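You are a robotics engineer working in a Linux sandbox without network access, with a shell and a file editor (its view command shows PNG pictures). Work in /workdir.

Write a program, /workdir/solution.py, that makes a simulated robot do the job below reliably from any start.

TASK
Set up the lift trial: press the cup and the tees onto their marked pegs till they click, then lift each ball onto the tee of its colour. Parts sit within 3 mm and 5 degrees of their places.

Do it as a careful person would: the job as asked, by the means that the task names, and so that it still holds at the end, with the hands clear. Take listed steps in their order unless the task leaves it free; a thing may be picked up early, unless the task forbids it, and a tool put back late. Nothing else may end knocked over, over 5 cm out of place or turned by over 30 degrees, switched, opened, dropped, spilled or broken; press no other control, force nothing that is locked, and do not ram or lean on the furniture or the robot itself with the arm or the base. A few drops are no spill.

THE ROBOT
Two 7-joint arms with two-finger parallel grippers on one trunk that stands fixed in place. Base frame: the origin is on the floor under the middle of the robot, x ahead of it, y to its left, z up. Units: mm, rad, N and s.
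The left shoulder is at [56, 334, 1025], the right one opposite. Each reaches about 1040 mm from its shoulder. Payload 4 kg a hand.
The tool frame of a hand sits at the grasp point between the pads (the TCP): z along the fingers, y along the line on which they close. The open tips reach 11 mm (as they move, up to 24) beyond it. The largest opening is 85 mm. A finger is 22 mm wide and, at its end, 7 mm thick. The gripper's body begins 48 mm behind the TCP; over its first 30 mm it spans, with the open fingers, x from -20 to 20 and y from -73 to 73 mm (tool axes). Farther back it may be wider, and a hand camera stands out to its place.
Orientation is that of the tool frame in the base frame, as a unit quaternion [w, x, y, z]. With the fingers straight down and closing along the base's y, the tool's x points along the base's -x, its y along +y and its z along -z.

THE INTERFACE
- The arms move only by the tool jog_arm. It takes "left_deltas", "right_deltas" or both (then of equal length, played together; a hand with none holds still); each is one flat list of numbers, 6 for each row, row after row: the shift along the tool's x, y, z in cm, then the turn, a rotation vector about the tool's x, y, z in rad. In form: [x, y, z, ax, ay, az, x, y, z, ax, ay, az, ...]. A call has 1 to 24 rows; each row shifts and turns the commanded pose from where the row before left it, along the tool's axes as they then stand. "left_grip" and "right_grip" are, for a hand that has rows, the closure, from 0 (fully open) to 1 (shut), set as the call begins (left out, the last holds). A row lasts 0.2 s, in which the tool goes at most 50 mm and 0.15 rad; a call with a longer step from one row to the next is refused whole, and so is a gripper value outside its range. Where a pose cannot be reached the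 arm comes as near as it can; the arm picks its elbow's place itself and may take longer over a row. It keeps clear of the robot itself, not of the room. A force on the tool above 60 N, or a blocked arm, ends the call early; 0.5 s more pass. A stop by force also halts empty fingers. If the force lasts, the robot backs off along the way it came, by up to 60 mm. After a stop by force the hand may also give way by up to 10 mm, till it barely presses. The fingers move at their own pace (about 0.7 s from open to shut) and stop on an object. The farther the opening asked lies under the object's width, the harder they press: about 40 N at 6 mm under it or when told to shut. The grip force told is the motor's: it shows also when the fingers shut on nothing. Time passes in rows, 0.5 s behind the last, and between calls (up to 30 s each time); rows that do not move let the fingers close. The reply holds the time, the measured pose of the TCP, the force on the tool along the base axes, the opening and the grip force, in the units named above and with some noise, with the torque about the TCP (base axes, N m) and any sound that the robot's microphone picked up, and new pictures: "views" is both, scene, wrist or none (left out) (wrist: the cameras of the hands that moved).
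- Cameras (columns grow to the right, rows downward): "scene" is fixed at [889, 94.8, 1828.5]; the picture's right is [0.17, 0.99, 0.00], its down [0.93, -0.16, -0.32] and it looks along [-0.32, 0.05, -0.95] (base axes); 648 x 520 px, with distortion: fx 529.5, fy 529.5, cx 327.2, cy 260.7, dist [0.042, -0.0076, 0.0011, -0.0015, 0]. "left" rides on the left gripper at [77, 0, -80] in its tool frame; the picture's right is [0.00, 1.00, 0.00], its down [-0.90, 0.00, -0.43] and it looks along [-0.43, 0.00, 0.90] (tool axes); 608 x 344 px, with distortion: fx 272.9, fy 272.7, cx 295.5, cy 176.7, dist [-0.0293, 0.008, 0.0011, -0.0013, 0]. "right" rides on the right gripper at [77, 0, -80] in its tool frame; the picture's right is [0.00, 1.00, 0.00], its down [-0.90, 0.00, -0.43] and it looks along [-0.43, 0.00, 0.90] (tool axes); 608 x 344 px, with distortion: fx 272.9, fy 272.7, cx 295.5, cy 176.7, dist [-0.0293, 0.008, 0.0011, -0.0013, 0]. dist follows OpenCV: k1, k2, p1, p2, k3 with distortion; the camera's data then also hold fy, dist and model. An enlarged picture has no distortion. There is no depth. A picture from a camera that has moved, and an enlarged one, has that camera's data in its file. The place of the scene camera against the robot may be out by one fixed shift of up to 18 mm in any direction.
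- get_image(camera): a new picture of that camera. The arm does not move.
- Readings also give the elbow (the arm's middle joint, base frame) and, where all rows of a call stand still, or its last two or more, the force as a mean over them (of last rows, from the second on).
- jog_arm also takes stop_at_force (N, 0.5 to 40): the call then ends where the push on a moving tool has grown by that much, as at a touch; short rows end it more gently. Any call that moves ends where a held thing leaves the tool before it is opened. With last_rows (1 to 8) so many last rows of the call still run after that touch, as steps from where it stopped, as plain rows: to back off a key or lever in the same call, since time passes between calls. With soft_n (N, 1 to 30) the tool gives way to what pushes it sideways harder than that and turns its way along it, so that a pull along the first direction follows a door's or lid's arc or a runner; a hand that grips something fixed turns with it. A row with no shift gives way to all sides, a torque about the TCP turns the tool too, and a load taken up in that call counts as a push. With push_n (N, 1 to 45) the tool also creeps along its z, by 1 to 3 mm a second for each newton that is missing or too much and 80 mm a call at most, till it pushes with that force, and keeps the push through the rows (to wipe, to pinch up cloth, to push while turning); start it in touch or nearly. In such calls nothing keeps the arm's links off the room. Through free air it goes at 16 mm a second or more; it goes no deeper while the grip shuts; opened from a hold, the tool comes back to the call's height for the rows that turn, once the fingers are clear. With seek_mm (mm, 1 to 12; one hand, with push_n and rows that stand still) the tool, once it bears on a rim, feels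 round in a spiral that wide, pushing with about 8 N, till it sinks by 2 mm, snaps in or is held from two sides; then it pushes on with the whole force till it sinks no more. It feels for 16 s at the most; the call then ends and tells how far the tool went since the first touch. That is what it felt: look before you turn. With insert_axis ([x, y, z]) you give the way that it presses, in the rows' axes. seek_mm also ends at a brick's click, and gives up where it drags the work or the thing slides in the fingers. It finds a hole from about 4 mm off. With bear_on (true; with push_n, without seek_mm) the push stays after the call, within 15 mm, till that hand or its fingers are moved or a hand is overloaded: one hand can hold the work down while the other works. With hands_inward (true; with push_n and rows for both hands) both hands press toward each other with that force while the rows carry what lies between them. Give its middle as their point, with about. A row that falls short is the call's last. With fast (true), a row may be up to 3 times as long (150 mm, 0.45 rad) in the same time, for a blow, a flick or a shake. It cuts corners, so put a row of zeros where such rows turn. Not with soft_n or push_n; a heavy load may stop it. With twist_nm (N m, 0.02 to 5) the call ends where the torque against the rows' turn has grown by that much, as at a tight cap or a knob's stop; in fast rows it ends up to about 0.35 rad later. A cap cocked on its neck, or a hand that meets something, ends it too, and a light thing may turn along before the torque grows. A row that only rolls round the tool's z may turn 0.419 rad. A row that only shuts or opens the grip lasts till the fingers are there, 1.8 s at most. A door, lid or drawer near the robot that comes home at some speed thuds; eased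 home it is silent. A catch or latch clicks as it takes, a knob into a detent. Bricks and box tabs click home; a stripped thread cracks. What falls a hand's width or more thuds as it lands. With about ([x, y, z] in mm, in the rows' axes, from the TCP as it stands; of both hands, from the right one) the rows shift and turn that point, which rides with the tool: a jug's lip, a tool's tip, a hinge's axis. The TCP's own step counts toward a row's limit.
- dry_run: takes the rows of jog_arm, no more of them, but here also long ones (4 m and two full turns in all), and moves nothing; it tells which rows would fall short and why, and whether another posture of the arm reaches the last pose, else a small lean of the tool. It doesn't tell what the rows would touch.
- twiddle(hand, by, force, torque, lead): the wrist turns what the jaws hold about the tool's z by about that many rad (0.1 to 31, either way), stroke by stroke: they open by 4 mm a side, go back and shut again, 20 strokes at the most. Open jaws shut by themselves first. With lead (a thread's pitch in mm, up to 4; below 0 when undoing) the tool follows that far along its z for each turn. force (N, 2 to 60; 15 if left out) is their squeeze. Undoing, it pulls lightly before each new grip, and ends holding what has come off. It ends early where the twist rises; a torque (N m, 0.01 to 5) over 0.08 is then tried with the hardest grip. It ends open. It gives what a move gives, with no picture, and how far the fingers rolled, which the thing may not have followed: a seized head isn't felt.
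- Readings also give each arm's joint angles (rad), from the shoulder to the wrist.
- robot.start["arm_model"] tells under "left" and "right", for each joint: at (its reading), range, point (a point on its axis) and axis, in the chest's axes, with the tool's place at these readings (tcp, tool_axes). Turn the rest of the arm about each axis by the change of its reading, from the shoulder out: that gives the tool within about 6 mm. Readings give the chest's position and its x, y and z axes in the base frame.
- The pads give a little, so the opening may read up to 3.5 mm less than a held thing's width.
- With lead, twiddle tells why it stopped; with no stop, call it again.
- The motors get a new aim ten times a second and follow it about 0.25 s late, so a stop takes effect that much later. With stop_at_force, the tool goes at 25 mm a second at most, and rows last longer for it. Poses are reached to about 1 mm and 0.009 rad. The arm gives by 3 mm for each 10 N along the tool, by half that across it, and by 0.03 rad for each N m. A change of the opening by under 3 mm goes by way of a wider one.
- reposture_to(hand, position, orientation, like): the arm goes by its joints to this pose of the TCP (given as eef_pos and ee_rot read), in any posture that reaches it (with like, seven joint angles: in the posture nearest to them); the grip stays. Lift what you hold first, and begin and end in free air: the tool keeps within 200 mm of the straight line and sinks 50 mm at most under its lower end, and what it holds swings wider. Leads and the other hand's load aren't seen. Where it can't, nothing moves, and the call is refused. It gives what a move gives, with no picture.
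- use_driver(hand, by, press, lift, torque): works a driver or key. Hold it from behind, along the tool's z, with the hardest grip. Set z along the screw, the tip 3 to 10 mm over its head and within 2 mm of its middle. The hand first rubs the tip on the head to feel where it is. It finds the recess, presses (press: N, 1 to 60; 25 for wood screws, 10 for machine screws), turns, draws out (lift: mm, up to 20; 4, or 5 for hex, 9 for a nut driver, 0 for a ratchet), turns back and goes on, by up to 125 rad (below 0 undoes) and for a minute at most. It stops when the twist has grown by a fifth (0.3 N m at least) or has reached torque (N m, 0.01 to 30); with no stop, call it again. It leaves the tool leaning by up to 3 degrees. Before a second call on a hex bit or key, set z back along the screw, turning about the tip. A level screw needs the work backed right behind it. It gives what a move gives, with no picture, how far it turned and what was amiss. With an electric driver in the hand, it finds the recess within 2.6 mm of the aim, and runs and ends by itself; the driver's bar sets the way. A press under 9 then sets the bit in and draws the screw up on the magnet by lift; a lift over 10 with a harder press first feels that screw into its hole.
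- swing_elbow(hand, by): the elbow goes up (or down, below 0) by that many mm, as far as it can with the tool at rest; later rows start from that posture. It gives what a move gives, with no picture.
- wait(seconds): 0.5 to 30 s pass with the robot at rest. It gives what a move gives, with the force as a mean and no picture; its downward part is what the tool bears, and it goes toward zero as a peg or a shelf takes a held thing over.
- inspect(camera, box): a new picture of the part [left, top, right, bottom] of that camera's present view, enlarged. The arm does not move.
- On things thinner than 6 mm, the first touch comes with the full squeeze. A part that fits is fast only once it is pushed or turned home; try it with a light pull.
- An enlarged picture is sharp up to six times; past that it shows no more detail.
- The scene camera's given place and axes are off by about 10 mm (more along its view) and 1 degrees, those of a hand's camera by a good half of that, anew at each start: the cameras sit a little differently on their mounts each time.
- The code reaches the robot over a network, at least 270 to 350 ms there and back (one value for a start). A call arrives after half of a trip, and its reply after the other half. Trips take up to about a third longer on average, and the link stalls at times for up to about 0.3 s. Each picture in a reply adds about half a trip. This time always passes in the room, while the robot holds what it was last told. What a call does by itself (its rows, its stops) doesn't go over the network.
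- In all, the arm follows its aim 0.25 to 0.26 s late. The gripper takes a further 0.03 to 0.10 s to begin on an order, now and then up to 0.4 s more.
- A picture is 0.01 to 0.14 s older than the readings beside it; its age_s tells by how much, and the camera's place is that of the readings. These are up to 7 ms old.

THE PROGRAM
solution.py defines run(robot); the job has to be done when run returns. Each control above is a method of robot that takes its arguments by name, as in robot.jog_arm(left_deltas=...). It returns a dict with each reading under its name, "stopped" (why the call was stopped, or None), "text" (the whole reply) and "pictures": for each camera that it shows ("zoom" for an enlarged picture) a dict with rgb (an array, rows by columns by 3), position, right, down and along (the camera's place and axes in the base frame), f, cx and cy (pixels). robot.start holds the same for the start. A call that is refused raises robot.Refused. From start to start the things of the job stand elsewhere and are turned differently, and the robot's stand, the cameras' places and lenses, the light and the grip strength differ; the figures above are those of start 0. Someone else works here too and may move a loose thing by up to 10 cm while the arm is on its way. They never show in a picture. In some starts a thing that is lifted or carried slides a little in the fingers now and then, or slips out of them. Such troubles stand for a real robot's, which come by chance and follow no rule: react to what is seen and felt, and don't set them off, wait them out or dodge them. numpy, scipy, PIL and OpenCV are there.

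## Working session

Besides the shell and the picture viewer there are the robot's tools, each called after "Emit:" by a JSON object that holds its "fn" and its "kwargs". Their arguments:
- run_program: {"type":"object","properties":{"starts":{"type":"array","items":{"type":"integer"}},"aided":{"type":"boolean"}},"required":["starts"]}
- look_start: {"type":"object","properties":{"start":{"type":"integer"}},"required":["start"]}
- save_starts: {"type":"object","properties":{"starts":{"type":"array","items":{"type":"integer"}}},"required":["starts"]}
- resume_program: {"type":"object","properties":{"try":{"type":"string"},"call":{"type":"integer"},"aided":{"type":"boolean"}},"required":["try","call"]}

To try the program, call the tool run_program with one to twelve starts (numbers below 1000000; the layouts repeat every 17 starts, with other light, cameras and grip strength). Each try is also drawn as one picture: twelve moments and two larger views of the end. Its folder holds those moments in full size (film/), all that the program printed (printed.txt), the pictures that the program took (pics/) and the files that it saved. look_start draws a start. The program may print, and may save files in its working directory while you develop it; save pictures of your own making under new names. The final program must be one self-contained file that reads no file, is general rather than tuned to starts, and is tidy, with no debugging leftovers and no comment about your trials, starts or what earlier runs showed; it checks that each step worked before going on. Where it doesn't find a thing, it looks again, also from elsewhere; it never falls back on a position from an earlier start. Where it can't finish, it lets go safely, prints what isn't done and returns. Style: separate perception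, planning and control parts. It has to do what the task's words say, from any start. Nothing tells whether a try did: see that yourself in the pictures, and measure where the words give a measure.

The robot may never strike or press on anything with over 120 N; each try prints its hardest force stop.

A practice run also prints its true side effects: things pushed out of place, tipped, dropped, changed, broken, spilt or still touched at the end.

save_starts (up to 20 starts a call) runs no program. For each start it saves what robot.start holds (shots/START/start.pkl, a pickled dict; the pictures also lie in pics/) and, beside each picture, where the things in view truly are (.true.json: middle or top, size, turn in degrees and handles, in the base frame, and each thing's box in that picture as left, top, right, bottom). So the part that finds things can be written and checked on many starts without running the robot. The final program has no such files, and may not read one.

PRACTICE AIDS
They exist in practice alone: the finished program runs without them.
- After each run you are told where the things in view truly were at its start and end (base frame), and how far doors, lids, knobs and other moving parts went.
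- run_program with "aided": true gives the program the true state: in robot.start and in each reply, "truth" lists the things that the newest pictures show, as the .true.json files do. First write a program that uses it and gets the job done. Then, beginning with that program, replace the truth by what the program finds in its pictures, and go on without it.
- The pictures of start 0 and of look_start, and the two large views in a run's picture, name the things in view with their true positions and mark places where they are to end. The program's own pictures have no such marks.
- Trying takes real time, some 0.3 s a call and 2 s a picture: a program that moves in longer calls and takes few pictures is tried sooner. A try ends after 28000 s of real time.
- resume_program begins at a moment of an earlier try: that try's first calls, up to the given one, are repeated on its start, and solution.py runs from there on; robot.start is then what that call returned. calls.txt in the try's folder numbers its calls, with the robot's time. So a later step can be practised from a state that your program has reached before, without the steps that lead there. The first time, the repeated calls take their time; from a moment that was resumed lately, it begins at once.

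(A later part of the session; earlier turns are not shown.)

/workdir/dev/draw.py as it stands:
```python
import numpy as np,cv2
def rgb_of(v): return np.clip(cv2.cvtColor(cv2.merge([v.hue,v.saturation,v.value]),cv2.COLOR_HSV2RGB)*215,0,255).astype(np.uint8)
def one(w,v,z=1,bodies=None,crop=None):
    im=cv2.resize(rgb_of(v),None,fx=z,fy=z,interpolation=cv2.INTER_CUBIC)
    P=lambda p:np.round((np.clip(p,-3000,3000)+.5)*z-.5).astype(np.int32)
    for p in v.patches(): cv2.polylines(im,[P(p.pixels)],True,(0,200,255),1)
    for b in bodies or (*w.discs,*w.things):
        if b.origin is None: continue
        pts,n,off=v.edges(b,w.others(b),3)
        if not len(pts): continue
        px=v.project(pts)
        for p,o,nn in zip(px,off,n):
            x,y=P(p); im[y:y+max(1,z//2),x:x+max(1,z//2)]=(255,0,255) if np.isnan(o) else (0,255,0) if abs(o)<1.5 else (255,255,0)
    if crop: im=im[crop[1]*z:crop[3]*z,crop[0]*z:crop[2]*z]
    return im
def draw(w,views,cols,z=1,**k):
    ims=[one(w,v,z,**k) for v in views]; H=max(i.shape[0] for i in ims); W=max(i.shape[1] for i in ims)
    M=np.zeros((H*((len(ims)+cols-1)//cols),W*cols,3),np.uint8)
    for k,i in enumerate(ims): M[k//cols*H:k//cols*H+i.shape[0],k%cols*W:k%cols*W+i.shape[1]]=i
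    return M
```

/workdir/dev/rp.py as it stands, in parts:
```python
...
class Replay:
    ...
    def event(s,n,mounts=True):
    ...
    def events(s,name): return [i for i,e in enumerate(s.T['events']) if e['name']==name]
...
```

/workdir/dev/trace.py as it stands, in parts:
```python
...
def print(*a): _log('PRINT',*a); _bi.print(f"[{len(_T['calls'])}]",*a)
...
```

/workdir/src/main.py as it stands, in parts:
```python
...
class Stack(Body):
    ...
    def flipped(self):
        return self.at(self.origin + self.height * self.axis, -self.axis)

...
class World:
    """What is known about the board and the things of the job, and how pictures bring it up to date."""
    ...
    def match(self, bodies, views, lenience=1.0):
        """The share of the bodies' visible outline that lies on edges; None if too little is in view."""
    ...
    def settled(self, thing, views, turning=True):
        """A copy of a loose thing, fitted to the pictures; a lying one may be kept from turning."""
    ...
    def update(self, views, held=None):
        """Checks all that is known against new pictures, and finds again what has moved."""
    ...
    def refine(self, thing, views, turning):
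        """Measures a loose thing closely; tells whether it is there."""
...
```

```bash
cd /workdir && sed -n 1050,1553p src/main.py
```

```text
        corner = self.world.board.in_front(start[:3], self.thing.radius + 15)[:2]
        for rise in range(25, 260, 15):
            top = raised(start, rise)
            over = raised(release, max(top[2] - release[2], 28))
            for stop in over + np.array(stops) if self.is_open([top, over], hold) else ():
                to_corner, from_corner = norm(corner - top[:2]), norm(corner - stop[:2])
                straight = top + (stop - top) * to_corner / (to_corner + from_corner + 1)
                for via in np.array([*corner, *straight[2:]]), straight:
                    route = [top, *crossing(self.shoulder, top, via, 20), *crossing(self.shoulder, via, stop, 20)]
                    if self.is_open(between(stop, over, 15) + route[::-1], hold):
                        return route + [over, release]
        return []


def grasp_options(world, arms, working, thing):
    """Pairs of an arm and a grasp for taking a thing, the best first. A standing thing is held at its upper end.
    A grasp from which the arm can reach the goal counts for more, one far over on the other arm's side for less."""
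    grips = thing.grips[:1] if thing.upright else thing.grips[-1:] if thing.on_end else thing.grips
    rated = []
    for arm, (level, width) in itertools.product(arms, grips):
        planner = Planner(world, arm.shoulder, thing, width)
        for merit, grasp in planner.rated_grasps(level)[:4]:
            pose = grasp.pose(thing)
            hold = thing.moved(tool_axes(pose).T, -tool_axes(pose).T @ pose[:3])
            merit += 15 * bool(planner.releases(hold, world.goal(thing))) + 2 * (arm is working)
            merit -= 0.05 * max(-np.sign(arm.shoulder[1]) * pose[1] - 120, 0)
            rated.append((merit, (arm, grasp)))
    return [option for _, option in sorted(rated, key=lambda pair: -pair[0])]


# ======================================================================================
# Control: moving an arm and its gripper, and checking what comes of it
# ======================================================================================

FULL_OPENING = 85
MOST_ROWS = 24
STILL = [0.0] * 6
EASY_POSTURE = [0.0, 0.0, 0.0, 2.0, 0.0, 0.6, 0.0]
EMPTY_STEP, LOADED_STEP = 45, 22  # mm a row
PRESS_FORCE, TOUCH_FORCE, PULL_FORCE, BUMP_FORCE = 25, 2.5, 3, 8


class Setback(Exception):
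    """A step did not work out; the job looks again and tries anew."""


class Arm:
    """One arm with its gripper and what that holds."""

    def __init__(self, robot, side):
        self.robot, self.side = robot, side
        model = robot.start["arm_model"][side]
        self.shoulder = np.array(robot.start["chest position"]) + (*model["point"][0][:2], 0)
        self.roll_sense = -np.sign(np.dot(model["axis"][6], model["tool_axes"][2]))
        self.park_pose = make_pose(self.shoulder + (440, np.sign(self.shoulder[1]) * 100, 0), 0, WORK_TILT)
        self.load = self.hold = None  # the held thing, and a copy of it in tool axes
        self.held_width = None
        self.read(robot.start)

    def read(self, reply):
        self.position = np.array(reply[f"{self.side}_eef_pos"], float)
        self.axes = Rotation.from_quat(np.roll(reply[f"{self.side}_ee_rot"], -1)).as_matrix()
        self.gap = reply[f"{self.side}_finger_gap"]
        self.elbow = np.array(reply[f"{self.side}_elbow"], float)
        joints = reply[f"{self.side}_joint angles"]
        self.wound_up = abs(joints[4]) > math.pi / 2
        about = heading_of(self.position - self.shoulder) + 25 * self.roll_sense * np.sign(joints[6])
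        heading = about + (heading_of(self.axes[:, 1]) + 90 - about + 180) % 360 - 180
        self.pose = make_pose(self.position, heading, math.degrees(math.atan2(self.axes[2, 0], -self.axes[2, 2])))

    def solids(self):
        """Convex solids that enclose the hand and the arm's links."""
        joints = self.shoulder, self.elbow, self.position - WRIST_SETBACK * self.axes[:, 2]
        knob = 72 * np.vstack([circle(axis, 8) for axis in np.eye(3)])
        links = [np.vstack([joints[index] + knob, joints[index + 1] + knob]) for index in (0, 1)]
        return links + hand_solids(self.axes, self.position, self.gap)

    def fingertips(self):
        tips = [(0, side * (self.gap / 2 + 3), finger_reach(self.gap)) for side in (1, -1)]
        return self.position + np.array(tips) @ self.axes.T

    def rows(self, poses):
        """The rows of jog_arm that lead through the poses."""
        rows, position, axes = [], self.position, self.axes
        for pose in poses:
            turn = Rotation.from_matrix(axes.T @ tool_axes(pose)).as_rotvec()
            rows.append([*(axes.T @ (pose[:3] - position) / 10), *turn])
            position, axes = pose[:3], tool_axes(pose)
        return rows

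    def deltas(self, rows):
        return {f"{self.side}_deltas": [float(value) for row in rows for value in row]}

    def jog(self, rows, opening=None, **options):
        if opening is not None:
            options[f"{self.side}_grip"] = 1 - opening / FULL_OPENING
        try:
            reply = self.robot.jog_arm(**self.deltas(rows), **options)
        except self.robot.Refused as refusal:
            raise Setback(f"a move was refused: {refusal}") from refusal
        self.read(reply)
        if self.load:
            self.load.take_place_of(self.hold.moved(self.axes, self.position))
            if self.gap < self.held_width - 7 or "left the tool" in (reply["stopped"] or ""):
                lost, self.load = self.load, None
                lost.lose()
                raise Setback(f"the {lost.name} slipped out of the fingers")
        return reply

    def can_follow(self, route):
        picks = np.unique(np.linspace(0, len(route) - 1, MOST_ROWS).round().astype(int))
        try:
            return "short" not in self.robot.dry_run(**self.deltas(self.rows([route[i] for i in picks])))["text"]
        except self.robot.Refused:
            return False

    def follow(self, route, opening=None, **options):
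        """Moves through the poses, with a rest before the last leg."""
        poses = [self.pose]
        for index, pose in enumerate(route):
            last_leg = index and index == len(route) - 1 and norm(pose - poses[-1]) > 1
            poses += poses[-1:] * bool(last_leg) + between(poses[-1], pose, LOADED_STEP if self.load else EMPTY_STEP)
        rows = self.rows(poses[1:])
        for first in range(0, len(rows), MOST_ROWS):
            stopped = self.jog(rows[first:first + MOST_ROWS], opening, **options)["stopped"]
            if stopped:
                raise Setback(f"the {self.side} hand was stopped: {stopped}")
        if norm(self.position - route[-1][:3]) > 12:
            raise Setback(f"the {self.side} hand fell short")

    def unwind(self):
        """Takes the easy posture, which leaves the joints room both ways, with the hand where it is."""
        orientation = np.roll(Rotation.from_matrix(self.axes).as_quat(), 1)
        with contextlib.suppress(self.robot.Refused):
            self.read(self.robot.reposture_to(hand=self.side, position=self.position.tolist(),
                                              orientation=orientation.tolist(), like=EASY_POSTURE))

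    def trim(self, pose, tolerance):
        """Shifts the hand till its grasp point, or the foot of its load, is where the pose would have it."""
        point = self.hold.origin if self.load else np.zeros(3)
        for _ in range(4):
            error = pose[:3] + tool_axes(pose) @ point - self.position - self.axes @ point
            if norm(error) < tolerance:
                break
            self.jog([[*(self.axes.T @ error / 10), 0, 0, 0], STILL])

    def creep(self, rise, force):
        """Goes slowly up or down; tells whether it met that force on the way."""
        count = min(math.ceil(abs(rise) / 1.5), MOST_ROWS)
        row = [*(self.axes[2] * rise / count / 10), 0, 0, 0]
        return bool(self.jog([row] * count, stop_at_force=force)["stopped"])

    def press(self, seek):
        """Feels for the peg and presses the load down on it; tells whether it clicked."""
        reply = self.jog([STILL] * 4, push_n=PRESS_FORCE, seek_mm=seek, insert_axis=list(map(float, -self.axes[2])))
        return any(sound in str(reply.get("heard")) for sound in ("snap", "click"))

    def note_hold(self):
        self.hold = self.load.moved(self.axes.T, -self.axes.T @ self.position)

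    def grip(self, thing, width):
        self.jog([STILL], opening=0)
        if abs(self.gap - width) > 3:
            self.jog([STILL], opening=min(max(self.gap, width) + SPARE_OPENING, FULL_OPENING))
            thing.lose()
            raise Setback(f"the fingers did not close on the {thing.name} as they should")
        self.load, self.held_width = thing, width
        self.note_hold()
        self.hold = self.hold.squared()

    def release(self):
        """Opens the fingers and lifts them off the thing."""
        self.load = None
        self.jog([STILL], opening=self.held_width + SPARE_OPENING)
        self.follow([raised(self.pose, HOVER)])


# ======================================================================================
# The job
# ======================================================================================

# Looks at a place: the hand's turn and tilt, and how far beyond the place its camera aims.
CALIBRATION_LOOKS = ((0, 15, -90), (45, 35, 90), (0, 50, -90), (-45, 35, 90))
SEARCH_LOOKS = ((-25, 25, 0), (25, 40, 0))
REVIEW_LOOKS = ((20, 40, 0), (-10, 55, 0))
SEARCH_PLACES = ((700, 0), (700, -300), (700, 300), (850, 300), (850, 0), (850, -300), (700, -520), (700, 520))
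SEEK_WIDTHS = (4, 9)
ROUNDS, ATTEMPTS, DRY_RUNS = 3, 7, 10


class Job:
    """The steps of the task, their checks, and what to do when one fails."""

    def __init__(self, robot):
        self.robot = robot
        self.arms = [Arm(robot, side) for side in ("right", "left")]
        self.cameras = {name: Camera(name) for name in ("right", "left", "scene")}
        self.world = World()
        self.working = None  # the arm that is not parked
        self.postponed = set()  # things that are left for the next round

    def do(self):
        world = self.world
        self.survey()
        for _ in range(ROUNDS):
            for part in world.parts:
                self.persist(part)
            if all(part.placed for part in world.parts):
                for ball in world.balls:
                    self.persist(ball)
            self.guarded(self.review)
            if not self.undone():
                break

    def undone(self):
        return [thing.name for thing in self.world.things if not thing.placed]

    def persist(self, thing):
        for _ in range(ATTEMPTS):
            if thing.placed or thing in self.postponed:
                break
            self.guarded(self.put_in_place, thing)
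        self.world.snags.clear()

    def postpone(self, thing, reason):
        print(f"The {thing.name} is left for later: {reason}.")
        self.postponed.add(thing)

    def guarded(self, step, *arguments):
        """Does a step; after a setback it frees the hand, lets things come to rest and gives None."""
        try:
            return step(*arguments)
        except Setback as setback:
            print(f"Setback: {setback}.")
            self.free_hand()
            self.robot.wait(seconds=1.5)
            return None

    # Getting about

    def use(self, arm):
        if self.working not in (arm, None):
            self.park(self.working)
        self.working = arm

    def travel(self, arm, pose, opening):
        self.use(arm)
        route = high_route(arm.shoulder, arm.pose, pose, self.world.table)
        if route[0][2] > arm.position[2] + 15:
            arm.follow(route[:1])
        arm.follow(route[1:], opening)

    def park(self, arm):
        self.travel(arm, arm.park_pose, FULL_OPENING)
        arm.unwind()
        self.working = None

    def arm_for(self, place):
        return min(self.arms, key=lambda arm: norm(place - arm.shoulder) - 120 * (arm is self.working))

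    def can_go(self, arm, route):
        self.use(arm)
        return bool(route) and arm.can_follow(route)

    # Looking

    def view(self, name):
        solids = [solid for arm in self.arms for solid in arm.solids()]
        return View(self.robot.get_image(camera=name)["pictures"][name], self.cameras[name], solids)

    def look_at(self, arm, place, looks):
        self.use(arm)
        views = []
        for turn, tilt, beyond in looks:
            target = place + beyond * level_direction(heading_of(place - arm.shoulder))
            pose = viewpoint(arm.shoulder, target, turn, tilt, self.world.table)
            if arm.can_follow(high_route(arm.shoulder, arm.pose, pose, self.world.table)):
                self.travel(arm, pose, FULL_OPENING)
            views.append(self.view(arm.side))
        return views

    def search_places(self, hint):
        places = [np.array([x, y, self.world.table]) for x, y in SEARCH_PLACES]
        return places if hint is None else [hint] + sorted(places, key=lambda place: norm(place - hint))

    def survey(self):
        """Finds the board, corrects the cameras by it, and finds the things of the job."""
        for arm in self.arms:
            self.guarded(self.park, arm)
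        board = self.world.spot_board(self.view("scene"))
        if not any(self.guarded(self.calibrate_at, place) for place in self.search_places(board and board.middle)):
            raise Setback("the board was not found")

    def calibrate_at(self, place):
        views = []
        for arm in reversed(self.arms):
            views += self.look_at(arm, place, CALIBRATION_LOOKS)
            self.park(arm)
        return self.world.calibrate(views, self.view("scene"))

    def hunt(self, body):
        """Looks for a lost body where it was last seen and then all over the table; tells whether it was found."""
        world = self.world
        if self.working:
            self.park(self.working)
        world.update([self.view("scene")])
        for place in self.search_places(body.hint):
            world.update(self.look_at(self.arm_for(place), place, SEARCH_LOOKS) + [self.view("scene")])
            if not body.lost:
                return True
        return False

    def account_for_all(self):
        """Makes sure that nothing is unaccounted for before a hand goes down among the things."""
        if self.world.board.lost and not self.hunt(self.world.board):
            raise Setback("the board was not found again")
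        for thing in self.world.things:
            if thing.lost and thing not in self.postponed and not self.hunt(thing):
                self.postpone(thing, "it is nowhere to be seen")

    def review(self):
        """Looks over the work from two sides, and then with the hands out of the way."""
        world = self.world
        self.postponed.clear()
        views = self.look_at(self.arm_for(world.board.middle), world.board.middle, REVIEW_LOOKS)
        self.park(self.working)
        world.update(views + [self.view("scene")])

    # Handling

    def put_in_place(self, thing):
        if self.working and self.working.wound_up:
            self.park(self.working)
        self.account_for_all()
        if thing.placed or thing.lost:
            return
        if not self.world.goal_is_free(thing):
            self.postpone(thing, "something lies on its place")
            return
        option = self.choose_grasp(thing) or self.choose_after_a_look(thing)
        if not option:
            self.postpone(thing, "there is no way to take it")
            return
        arm, grasp = option
        self.pick(arm, thing, grasp)
        if not self.world.is_at_goal(thing) and not self.carry(arm):
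            self.set_down(arm)
        elif isinstance(thing, Ball):
            self.seat_ball(arm)
        else:
            self.click_home(arm)

    def planner(self, arm):
        return Planner(self.world, arm.shoulder, arm.load, arm.held_width)

    def choose_grasp(self, thing):
        """The best arm and grasp that can be carried out, or None."""
        for arm, grasp in grasp_options(self.world, self.arms, self.working, thing)[:DRY_RUNS]:
            pose = grasp.pose(thing)
            if self.can_go(arm, high_route(arm.shoulder, arm.pose, raised(pose, HOVER), self.world.table) + [pose]):
                return arm, grasp
        return None

    def choose_after_a_look(self, thing):
        self.world.update(self.look_at(self.arm_for(thing.middle), thing.middle, SEARCH_LOOKS))
        self.park(self.working)
        return None if thing.lost else self.choose_grasp(thing)

    def pick(self, arm, thing, grasp):
        """Takes a thing, looking at it from above and again between the fingers."""
        self.travel(arm, raised(grasp.pose(thing), HOVER), grasp.width + SPARE_OPENING)
        grasp = self.check_grasp(arm, thing, grasp, [self.view(arm.side), self.view("scene")], turning=True)
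        arm.trim(raised(grasp.pose(thing), HOVER), 1.5)
        try:
            arm.follow([grasp.pose(thing)], stop_at_force=BUMP_FORCE)
        except Setback:
            self.world.snags.append(arm.fingertips())
            raise
        arm.trim(grasp.pose(thing), 1.5)
        self.check_grasp(arm, thing, grasp, [self.view(arm.side)], turning=False)
        arm.trim(grasp.pose(thing), 1.5)
        arm.grip(thing, grasp.width)

    def check_grasp(self, arm, thing, grasp, views, turning):
        """The grasp, corrected by new pictures; a setback if they show that it no longer holds."""
        world, expected = self.world, copy.copy(thing)
        world.update(views)
        if thing.lost or not world.refine(thing, views[:1], turning):
            if not thing.lost:
                thing.lose()
            raise Setback(f"the {thing.name} is not seen where it was")
        if norm(grasp.point(thing) - grasp.point(expected)) > 12 or thing.axis @ expected.axis < 0.95:
            raise Setback(f"the {thing.name} has moved")
        if not thing.on_end:
            grasp = grasp._replace(heading=grasp.heading + (heading_of(thing.axis) - grasp.heading + 90) % 180 - 90)
        if Planner(world, arm.shoulder, thing, grasp.width).clearance(grasp.pose(thing)) < LEAST_CLEARANCE / 2:
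            raise Setback(f"something is in the way of the {thing.name}")
        return grasp

    def carry(self, arm):
        """Brings the load just short of its goal and measures both; tells whether there was a way."""
        planner = self.planner(arm)
        for release in planner.releases(arm.hold, self.world.goal(arm.load))[:DRY_RUNS]:
            route = planner.low_route(arm.hold, arm.pose, release, planner.stages(release))
            if self.can_go(arm, route):
                arm.follow(route[:-2])
                self.measure_for_release(arm)
                return True
        return False

    def measure_for_release(self, arm):
        world, thing = self.world, arm.load
        goal = world.goal(thing)
        views = [self.view(arm.side), self.view("scene")]
        if not world.refine_held(thing, views[0], arm.position, arm.axes):
            raise Setback(f"the {thing.name} does not sit in the fingers as it should")
        arm.note_hold()
        world.update(views, held=thing)
        if not world.board.lost:
            world.fit_board(views[:1])
        if world.board.lost or norm(world.goal(thing) - goal) > 8:
            raise Setback("the board has moved")

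    def line_up(self, arm, place, rise, lean=0):
        """Brings the foot of the load exactly that far over a place."""
        pose = raised(release_pose(arm.hold, place, arm.pose[3], lean), rise)
        over = raised(pose, max(arm.position[2] - pose[2], 0))
        arm.follow([over])
        arm.trim(over, 2.5)
        arm.follow([pose], stop_at_force=BUMP_FORCE)
        arm.trim(pose, 0.8)

    def click_home(self, arm):
        """Presses a part onto its peg. It is home if it is down on the board and has clicked or resists a pull."""
        world, part = self.world, arm.load
        for seek in SEEK_WIDTHS:
            if not world.is_at_goal(part):
                self.line_up(arm, world.goal(part), PEG_HEIGHT + 3)
            clicked = arm.press(seek)
            down = part.origin[2] < world.goal(part)[2] + PEG_HEIGHT / 2
            if down and (clicked or arm.creep(5, PULL_FORCE)):
                part.placed = True
                part.take_place_of(world.at_goal(part))
                arm.release()
                return
            print(f"The {part.name} did not click.")
            arm.follow([raised(arm.pose, world.goal(part)[2] + PEG_HEIGHT + 4 - part.origin[2])], stop_at_force=BUMP_FORCE)
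            if seek == SEEK_WIDTHS[-1] or not self.carry(arm):
                break
        raise Setback(f"the {part.name} does not go onto its peg")

    def seat_ball(self, arm):
        """Lowers a ball till its tee bears it, lets go, and looks whether it stays."""
        world, ball = self.world, arm.load
        self.line_up(arm, world.goal(ball), 6)
        arm.creep(-15, TOUCH_FORCE)
        ball.placed = True
        ball.take_place_of(world.at_goal(ball))
        arm.release()
        world.update([self.view(arm.side)])

    def set_down(self, arm):
        """Puts the load on bare table, to be taken anew."""
        planner = self.planner(arm)
        for release in itertools.islice(planner.set_downs(arm.hold, arm.load.middle), DRY_RUNS):
            route = planner.low_route(arm.hold, arm.pose, release, [np.zeros(5)])
            if self.can_go(arm, route):
                arm.follow(route[:-2] + [raised(release, 15)])
                self.lower_and_release(arm)
                return
        raise Setback(f"there is no free place for the {arm.load.name}")

    def lower_and_release(self, arm):
        thing = arm.load
        while not arm.creep(-30, TOUCH_FORCE) and thing.foot[2] > self.world.table - 10:
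            pass
        try:
            arm.release()
        finally:
            thing.lose()

    def free_hand(self):
        """Leaves the working hand empty and above the things, as gently as can be done."""
        arm = self.working
        for way in (self.set_down, self.lower_and_release):
            if arm and arm.load:
                try:
                    way(arm)
                except Setback as setback:
                    print(f"Setback: {setback}.")
        if arm and arm.position[2] < self.world.table + TRAVEL_HEIGHT - HOVER:
            try:
                arm.follow([within_reach(arm.shoulder, raised(arm.pose, HOVER))])
            except Setback as setback:
                print(f"Setback: {setback}.")


def run(robot):
    job = Job(robot)
    job.guarded(job.do)
    if job.working:
        job.guarded(job.park, job.working)
    undone = job.undone()
    print("Not in place: " + ", ".join(undone) + "." if undone else "The lift trial is set up.")
```

```bash
cd /workdir && cat dev/build.sh dev/py dev/ed.py dev/trace.py dev/faults.py dev/rp.py dev/tl.sh; ls dev runs | head -150; nproc
```

```text
#!/bin/bash
cd /workdir; cat src/main.py "$@" > solution.py; python3 -c "import ast;ast.parse(open('solution.py').read())"
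#!/bin/bash
PYTHONPATH=/workdir/dev:$PYTHONPATH exec python3 "$@"
def edit(path,*pairs):
    s=open(path).read()
    for a,b in zip(pairs[::2],pairs[1::2]):
        assert s.count(a)==1,(s.count(a),a)
        s=s.replace(a,b)
    open(path,'w').write(s)


# ---------------- development add-on (not part of the final program) ----------------
import pickle as _pk, time as _tm, traceback as _tb, builtins as _bi
_T={'calls':[],'views':[],'events':[],'truth':{},'time':0.0}
_out=[]
def _log(*a): _out.append(f"[{len(_T['calls']):3d} t={_T['time']:5.1f}] "+' '.join(str(x) for x in a))
def print(*a): _log('PRINT',*a); _bi.print(f"[{len(_T['calls'])}]",*a)
def _note(r):
    if 'time' in r: _T['time']=r['time']
    tr=r.get('truth')
    if not tr: return
    balls=[t for t in tr if t['name']=='practice ball']
    if len(balls)==5:
        for c,t in zip(TEE_HEIGHTS,balls): _T['truth'][c+' ball']=t
    else:
        for c in TEE_HEIGHTS: _T['truth'].pop(c+' ball',None)
    for t in tr:
        if t['name'].endswith('tee'): _T['truth'][t['name']]=t
        if t['name']=='catch cup': _T['truth']['cup']=t
        if t['name']=='trial board': _T['truth']['board']=t
def _err(b):
    if b.origin is None: return b.name+':?'
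    t=_T['truth'].get(b.name)
    if not t: return f"{b.name}:{np.round(b.middle,1).tolist()}"+('' if b.upright else f" axis {np.round(b.axis,2).tolist()}")
    return f"{b.name}:{np.round(b.middle-t['centre'],1).tolist()}"+('' if b.upright and (t['tilt']<1 or 'ball' in b.name) else f" axis {np.round(b.axis,2).tolist()} true tilt {t['tilt']}")
class _Proxy:
    def __init__(s,r): s._r=r; s.start=r.start; s.Refused=r.Refused; _note(r.start)
    def __getattr__(s,n):
        def f(**k):
            try: r=getattr(s._r,n)(**k)
            except s.Refused as e: _log('REFUSED',n,str(e)[:300]); raise
            _note(r)
            if n!='dry_run' or True: _T['calls'].append((n,k,{a:b for a,b in r.items() if a!='pictures'}))
            std=('time','left_','right_','chest','left joints','right joints')
            ex=[l for l in r['text'].split('\n') if not l.startswith(std)]
            if n=='jog_arm':
                side='left' if 'left_deltas' in k else 'right'
                o={a:(round(b,2) if isinstance(b,float) else b) for a,b in k.items() if not a.endswith(('deltas','axis'))}
                _log('jog',side,len(k[side+'_deltas'])//6,o,r[side+'_eef_pos'],'gap',r[side+'_finger_gap'],'F',r[side+'_wrist_force'],'q',np.round(np.array(r[side+'_joint angles'])[[2,4,5,6]],1).tolist() if len(k[side+'_deltas'])>30 else '',*[e[:110] for e in ex])
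            elif n=='reposture_to': _log(n,k['hand'],r[k['hand']+'_eef_pos'],r[k['hand']+'_joint angles'],*[e[:200] for e in ex])
            elif n=='dry_run' and 'short' in r['text']: _log(n,r['text'][:160])
            elif r.get('heard'): _log(n,'heard',r['heard'])
            return r
        return f
def _state(w): return {b.name:(b.origin,b.axis,b.placed,b.hint) for b in (w.board,*w.discs,*w.things)}
_vi=View.__init__
def _vinit(s,pic,cam,solids):
    _vi(s,pic,cam,solids); s.id=len(_T['views'])
    _T['views'].append(dict(pic={a:b for a,b in pic.items() if a!='rgb'},cam=cam.name,solids=solids,whites=list(cam.whites),truth=dict(_T['truth']),call=len(_T['calls'])))
    _T.setdefault('cams',{})[cam.name]=cam
View.__init__=_vinit
def _wrap(name,report):
    f=getattr(World,name)
    def g(w,*a,**k):
        enc=lambda x: ('view',x.id) if isinstance(x,View) else ('body',x.name) if isinstance(x,Body) else [enc(y) for y in x] if isinstance(x,list) else ('cam',x.name) if isinstance(x,Camera) else None if isinstance(x,Group) else x
        ev=dict(name=name,args=[enc(x) for x in a],kw={p:enc(q) for p,q in k.items()},state=_state(w),table=w.table,mounts={n:c.mount.copy() for n,c in _T['cams'].items()},truth=dict(_T['truth']),call=len(_T['calls']))
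        _T['events'].append(ev); n=len(_T['events'])-1; t0=_tm.process_time()
        r=f(w,*a,**k); _log(f"ev{n} {name} {r} {_tm.process_time()-t0:.1f}s",report(w,ev,*a,**k)); return r
    setattr(World,name,g)
def _changed(w,ev,*a,**k):
    return ' '.join(_err(b) for b in w.things if b.origin is not ev['state'][b.name][0] and not (b.placed and ev['state'][b.name][2]))
def _m(w,bs,vs):
    m=w.match(bs,vs); return 'None' if m is None else f'{m:.2f}'
_wrap('update',lambda w,ev,vs,**k:_changed(w,ev)+' | board '+_m(w,w.marks(),vs)+' | '+' '.join(_m(w,[b],vs) if b.origin is not None else '?' for b in w.things))
_wrap('refine',lambda w,ev,t,vs,*a:_err(t)+' match '+_m(w,[t],vs)+f" moved {np.round(t.origin-ev['state'][t.name][0],1).tolist()}")
_wrap('refine_held',lambda w,ev,t,v,gp,ax:_err(t)+' match '+_m(w,[t],[v])+f" moved {np.round(ax.T@(t.origin-ev['state'][t.name][0]),1).tolist()} axis {np.round(t.axis,3).tolist()}")
_wrap('calibrate',lambda w,ev,vs,sv:(f"{_err(w.board)} table {w.table:.1f} match {_m(w,w.discs,vs)} {_m(w,w.discs,[sv])} "+' '.join(f"{n} {np.round(c.mount[:3],1).tolist()}{np.round(c.mount[3:],4).tolist()}" for n,c in _T['cams'].items())) if w.board.origin is not None else '')
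_wrap('fit_board',lambda w,ev,vs,*a,**k:f"moved {np.round(w.board.middle-(ev['state']['board'][0]+150*ev['state']['board'][1]),1).tolist()}")
_pp=Job.put_in_place
def _pp2(j,t): _log('=====',t.name); _pp(j,t)
Job.put_in_place=_pp2
_run=run
def run(robot):
    try: _run(_Proxy(robot))
    except BaseException: _log(_tb.format_exc()); raise
    finally:
        _log('cpu',_tm.process_time()); _T.pop('cams',None)
        open('trace.txt','w').write('\n'.join(_out)+'\n'); _pk.dump(_T,open('trace.pkl','wb'))


# ---------------- development add-on: drops things on purpose to exercise the recovery ----------------
_F={'rng':None,'n':{},'left':None}
P_PART,P_BALL,MOST=0.35,0.25,1
_grip=Arm.grip
def _grip2(s,thing,width):
    _F['left']=None
    _grip(s,thing,width)
    if _F['rng'] is None: _F['rng']=np.random.default_rng(int(abs(np.sum(s.robot.start['left_eef_pos'])*10)+np.sum(s.robot.start['pictures']['scene']['rgb'][::50,::50])))
    rng=_F['rng']
    if _F['n'].get(thing.name,0)<MOST and rng.random()<(P_BALL if isinstance(thing,Ball) else P_PART):
        _F['left']=int(rng.integers(2,20))
    _F['n'][thing.name]=_F['n'].get(thing.name,0)+1
Arm.grip=_grip2
_jog=Arm.jog
def _jog2(s,rows,opening=None,**o):
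    if s.load and _F['left'] is not None and not o:
        k=_F['left']
        if k<=len(rows):
            _F['left']=None
            _jog(s,rows[:k]); _log('DROP',s.load.name,np.round(s.load.foot).tolist())
            _jog(s,[STILL],opening=s.held_width+14)
            _jog(s,[STILL],opening=0)
            raise Setback('drop did not work')
        _F['left']-=len(rows)
    return _jog(s,rows,opening,**o)
Arm.jog=_jog2
import sys,pickle,glob,time; sys.path.insert(0,'/workdir/src'); sys.path.insert(0,'/workdir/dev')
from main import *
import main
from PIL import Image
from draw import draw,one
np.set_printoptions(precision=2,suppress=True,linewidth=200)
class Replay:
    def __init__(s,run):
        s.dir=run if '/' in run else glob.glob(f'/workdir/runs/{run}')[0]; s.T=pickle.load(open(s.dir+'/trace.pkl','rb')); s.cams={n:Camera(n) for n in ('right','left','scene')}
        s.files={n:sorted((f for f in glob.glob(f'{s.dir}/pics/*_{n}.png') if not f.split('/')[-1].startswith('000')),key=lambda f:int(f.split('/')[-1].split('_')[0])) for n in s.cams}
    def file(s,i):
        v=s.T['views'][i]; k=sum(u['cam']==v['cam'] for u in s.T['views'][:i]); return s.files[v['cam']][k]
    def view(s,i):
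        v=s.T['views'][i]; pic=dict(v['pic'],rgb=np.array(Image.open(s.file(i)).convert('RGB')))
        c=s.cams[v['cam']]; c.whites=list(v['whites'][:-1]); x=View(pic,c,v['solids']); x.id=i; return x
    def event(s,n,mounts=True):
        e=s.T['events'][n]; w=World(); B={b.name:b for b in (w.board,*w.discs,*w.things)}
        for k,(o,a,p,h) in e['state'].items(): b=B[k]; b.origin,b.axis,b.placed,b.hint=o,a,p,h
        w.table=e['table']
        if mounts:
            for k,m in e['mounts'].items(): s.cams[k].mount=m.copy()
        def dec(x):
            if isinstance(x,list): return [dec(y) for y in x]
            if isinstance(x,tuple) and len(x)==2 and isinstance(x[0],str): return s.view(x[1]) if x[0]=='view' else B[x[1]] if x[0]=='body' else s.cams[x[1]]
            return x
        s.B=B; s.e=e
        return w,[dec(x) for x in e['args']],{k:dec(x) for k,x in e['kw'].items()}
    def events(s,name): return [i for i,e in enumerate(s.T['events']) if e['name']==name]
def ms(c): return c.mount*[1,1,1,1000,1000,1000]
#!/bin/bash
# tl.sh run from to : trace lines for calls from..to
awk -v a=$2 -v b=$3 '{s=$0; sub(/^\[ */,"",s); n=s+0; if(n>=a&&n<=b) print}' /workdir/runs/$1/trace.txt | grep -v fit_board | sed -E "s/'(left|right)_grip'/g/; s/'stop_at_force'/saf/; s/ q $//; s/(None )+/- /g" | cut -c1-${4:-230}
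dev:
ba0.py
base.py
build.sh
colstat.py
dims.py
draw.py
ed.py
faults.py
hand.py
mont.py
off0.py
probe.py
py
rp.py
showlog.py
st.py
survey.py
tl.sh
trace.py

runs:
002_start3
003_start0
004_start0
005_start0
006_start0
007_start1
007_start2
007_start3
007_start4
007_start5
007_start6
007_start7
007_start8
009_start0
010_start0
011_start1
011_start106
011_start2
011_start6
012_start10
012_start11
012_start3
012_start4
012_start5
012_start7
012_start8
012_start9
013_start11
013_start12
013_start13
013_start14
013_start4
013_start7
014_start100
014_start101
014_start15
014_start16
015_start120
015_start121
015_start122
015_start123
016_start124
016_start125
016_start126
016_start127
016_start128
016_start129
016_start130
016_start131
016_start132
016_start133
016_start134
016_start135
017_start136
017_start137
017_start138
017_start139
017_start140
017_start141
017_start142
017_start143
2
```

```bash
cd /workdir && cat > /tmp/t1.py <<'EOF'
from rp import *
def show(w,R,names):
    for b in w.things:
        if b.name in names:
            t=R.e['truth'].get(b.name)
            print('   ',b.name,'lost' if b.lost else (np.round(b.middle,1),np.round(b.axis,2)),'hint',b.hint,'| true',t and (t['centre'],t['tilt']))
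for run,evs,names in [('017_start136',[15,44,46],['cup','red tee']),('017_start138',[25,27],['red tee']),('017_start139',[12],['cup']),('017_start141',[40],['cup']),('017_start137',[67],['green tee'])]:
    R=Replay(run)
    for n in evs:
        w,a,k=R.event(n); e=R.T['events'][n]
        print(run,n,e['name'],e['call'],e['args'],e['kw'])
        show(w,R,names)
        t0=time.process_time()
        r=getattr(w,e['name'])(*a,**k)
        print('  ->',r,round(time.process_time()-t0,1),'s')
        show(w,R,names)
EOF
dev/py /tmp/t1.py
```

```text
017_start136 15 update 63 [[('view', 16), ('view', 17), ('view', 18)]] {}
    cup lost hint [ 666.68 -141.34  758.59] | true ([674.0, -138.0, 764.0], 59)
    red tee (array([654.8,   5.1, 747.5]), array([0., 0., 1.])) hint None | true ([655.0, 5.0, 748.0], 0)
  -> None 14.3 s
    cup (array([ 674.9, -137.5,  765. ]), array([-0.84,  0.17,  0.52])) hint [ 666.68 -141.34  758.59] | true ([674.0, -138.0, 764.0], 59)
    red tee (array([654.8,   5.1, 747.5]), array([0., 0., 1.])) hint None | true ([655.0, 5.0, 748.0], 0)
017_start136 44 update 173 [[('view', 52), ('view', 53), ('view', 54)]] {}
    cup (array([633.5, -89.6, 758.4]), array([ 0.01, -1.  ,  0.01])) hint [632.49 -89.59 758.8 ] | true ([633.0, -89.0, 757.0], 90)
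    red tee lost hint [672.09 129.04 747.7 ] | true ([673.0, 131.0, 747.0], 180)
  -> None 0.8 s
    cup (array([633.5, -89.6, 758.4]), array([ 0.01, -1.  ,  0.01])) hint [632.49 -89.59 758.8 ] | true ([633.0, -89.0, 757.0], 90)
    red tee (array([671.8, 130.6, 747.7]), array([ 0.,  0., -1.])) hint [672.09 129.04 747.7 ] | true ([673.0, 131.0, 747.0], 180)
017_start136 46 refine 179 [('body', 'red tee'), [('view', 55)], True] {}
    cup (array([633.5, -89.6, 758.4]), array([ 0.01, -1.  ,  0.01])) hint [632.49 -89.59 758.8 ] | true ([633.0, -89.0, 757.0], 90)
    red tee (array([673.1, 130.2, 747.9]), array([0., 0., 1.])) hint [672.09 129.04 747.7 ] | true ([673.0, 131.0, 747.0], 180)
  -> True 0.1 s
    cup (array([633.5, -89.6, 758.4]), array([ 0.01, -1.  ,  0.01])) hint [632.49 -89.59 758.8 ] | true ([633.0, -89.0, 757.0], 90)
    red tee (array([673.7, 130.7, 747.7]), array([ 0.,  0., -1.])) hint [672.09 129.04 747.7 ] | true ([673.0, 131.0, 747.0], 180)
017_start138 25 update 108 [[('view', 26), ('view', 27), ('view', 28)]] {}
    red tee lost hint [627.62 109.17 747.74] | true ([629.0, 108.0, 747.0], 180)
  -> None 0.9 s
    red tee (array([629.2, 108.5, 747.7]), array([ 0.,  0., -1.])) hint [627.62 109.17 747.74] | true ([629.0, 108.0, 747.0], 180)
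017_start138 27 refine 112 [('body', 'red tee'), [('view', 29)], True] {}
    red tee (array([630.6, 108.5, 748. ]), array([0., 0., 1.])) hint [627.62 109.17 747.74] | true ([629.0, 108.0, 747.0], 180)
  -> True 0.2 s
    red tee (array([629.2, 108.2, 747.7]), array([ 0.,  0., -1.])) hint [627.62 109.17 747.74] | true ([629.0, 108.0, 747.0], 180)
017_start139 12 update 59 [[('view', 14), ('view', 15), ('view', 16)]] {}
    cup lost hint [694.07 -58.88 759.04] | true ([693.0, -59.0, 766.0], 48)
  -> None 14.8 s
    cup (array([692.7, -58.1, 767.3]), array([0.68, 0.35, 0.64])) hint [694.07 -58.88 759.04] | true ([693.0, -59.0, 766.0], 48)
017_start141 40 update 169 [[('view', 55)]] {}
    cup lost hint [ 669.3  -155.58  860.37] | true ([367.0, -858.0, 33.0], 0)
  -> None 1.3 s
    cup lost hint [ 669.3  -155.58  860.37] | true ([367.0, -858.0, 33.0], 0)
017_start137 67 update 256 [[('view', 65), ('view', 66), ('view', 67)]] {}
    green tee (array([675.6, -71. , 746.7]), array([ 0.  , -1.  , -0.02])) hint [675.09 -71.8  749.08] | true ([675.0, -71.0, 745.0], 92)
  -> None 0.5 s
    green tee (array([675.6, -71. , 746.7]), array([ 0.  , -1.  , -0.02])) hint [675.09 -71.8  749.08] | true ([675.0, -71.0, 745.0], 92)
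```

```bash
cd /workdir && cat > /tmp/t2.py <<'EOF'
from rp import *
import collections
gains=collections.defaultdict(list)
orig=World.right_way_round
def rw(self,thing,views):
    if isinstance(thing,Ball): return thing
    twin=self.settled(thing.flipped(),views)
    g=(self.match([twin],views) or 0)-(self.match([thing],views) or 0)
    gains[(thing.name,len(views)>1,bool(thing.upright))].append(round(g,3))
    return orig(self,thing,views)
World.right_way_round=rw
for d in sorted(glob.glob('/workdir/runs/016_*')):
    R=Replay(d)
    for n in R.events('refine'):
        if R.T['events'][n]['args'][2]:
            w,a,k=R.event(n); w.refine(*a)
    n=R.events('update')[0]
    w,a,k=R.event(n); t0=time.process_time(); w.update(*a,**k)
    print(d[-8:],round(time.process_time()-t0,1),[b.name for b in w.things if b.lost or not b.upright])
for k,v in sorted(gains.items()): print(k,len(v),'max',max(v),'median',np.median(v))
EOF
dev/py /tmp/t2.py
```

```text
start124 20.8 []
start125 22.3 []
start126 23.1 []
start127 60.8 []
start128 68.1 ['cup']
start129 55.1 []
start130 24.4 []
start131 18.8 []
start132 64.0 []
start133 61.1 []
start134 20.7 []
start135 20.0 []
('blue tee', False, True) 12 max -0.342 median -0.3845
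('blue tee', True, True) 12 max -0.214 median -0.232
('cup', False, False) 1 max -0.098 median -0.098
('cup', False, True) 12 max -0.464 median -0.5345
('cup', True, False) 5 max -0.0 median -0.041
('cup', True, True) 12 max 0.038 median -0.1505
('green tee', False, True) 12 max -0.305 median -0.3895
('green tee', True, True) 12 max -0.296 median -0.33
('purple tee', False, True) 12 max -0.363 median -0.3975
('purple tee', True, True) 12 max -0.126 median -0.1805
('red tee', False, True) 15 max -0.188 median -0.293
('red tee', True, True) 12 max -0.186 median -0.2245
('yellow tee', False, True) 13 max -0.015 median -0.353
('yellow tee', True, True) 12 max -0.258 median -0.295
```

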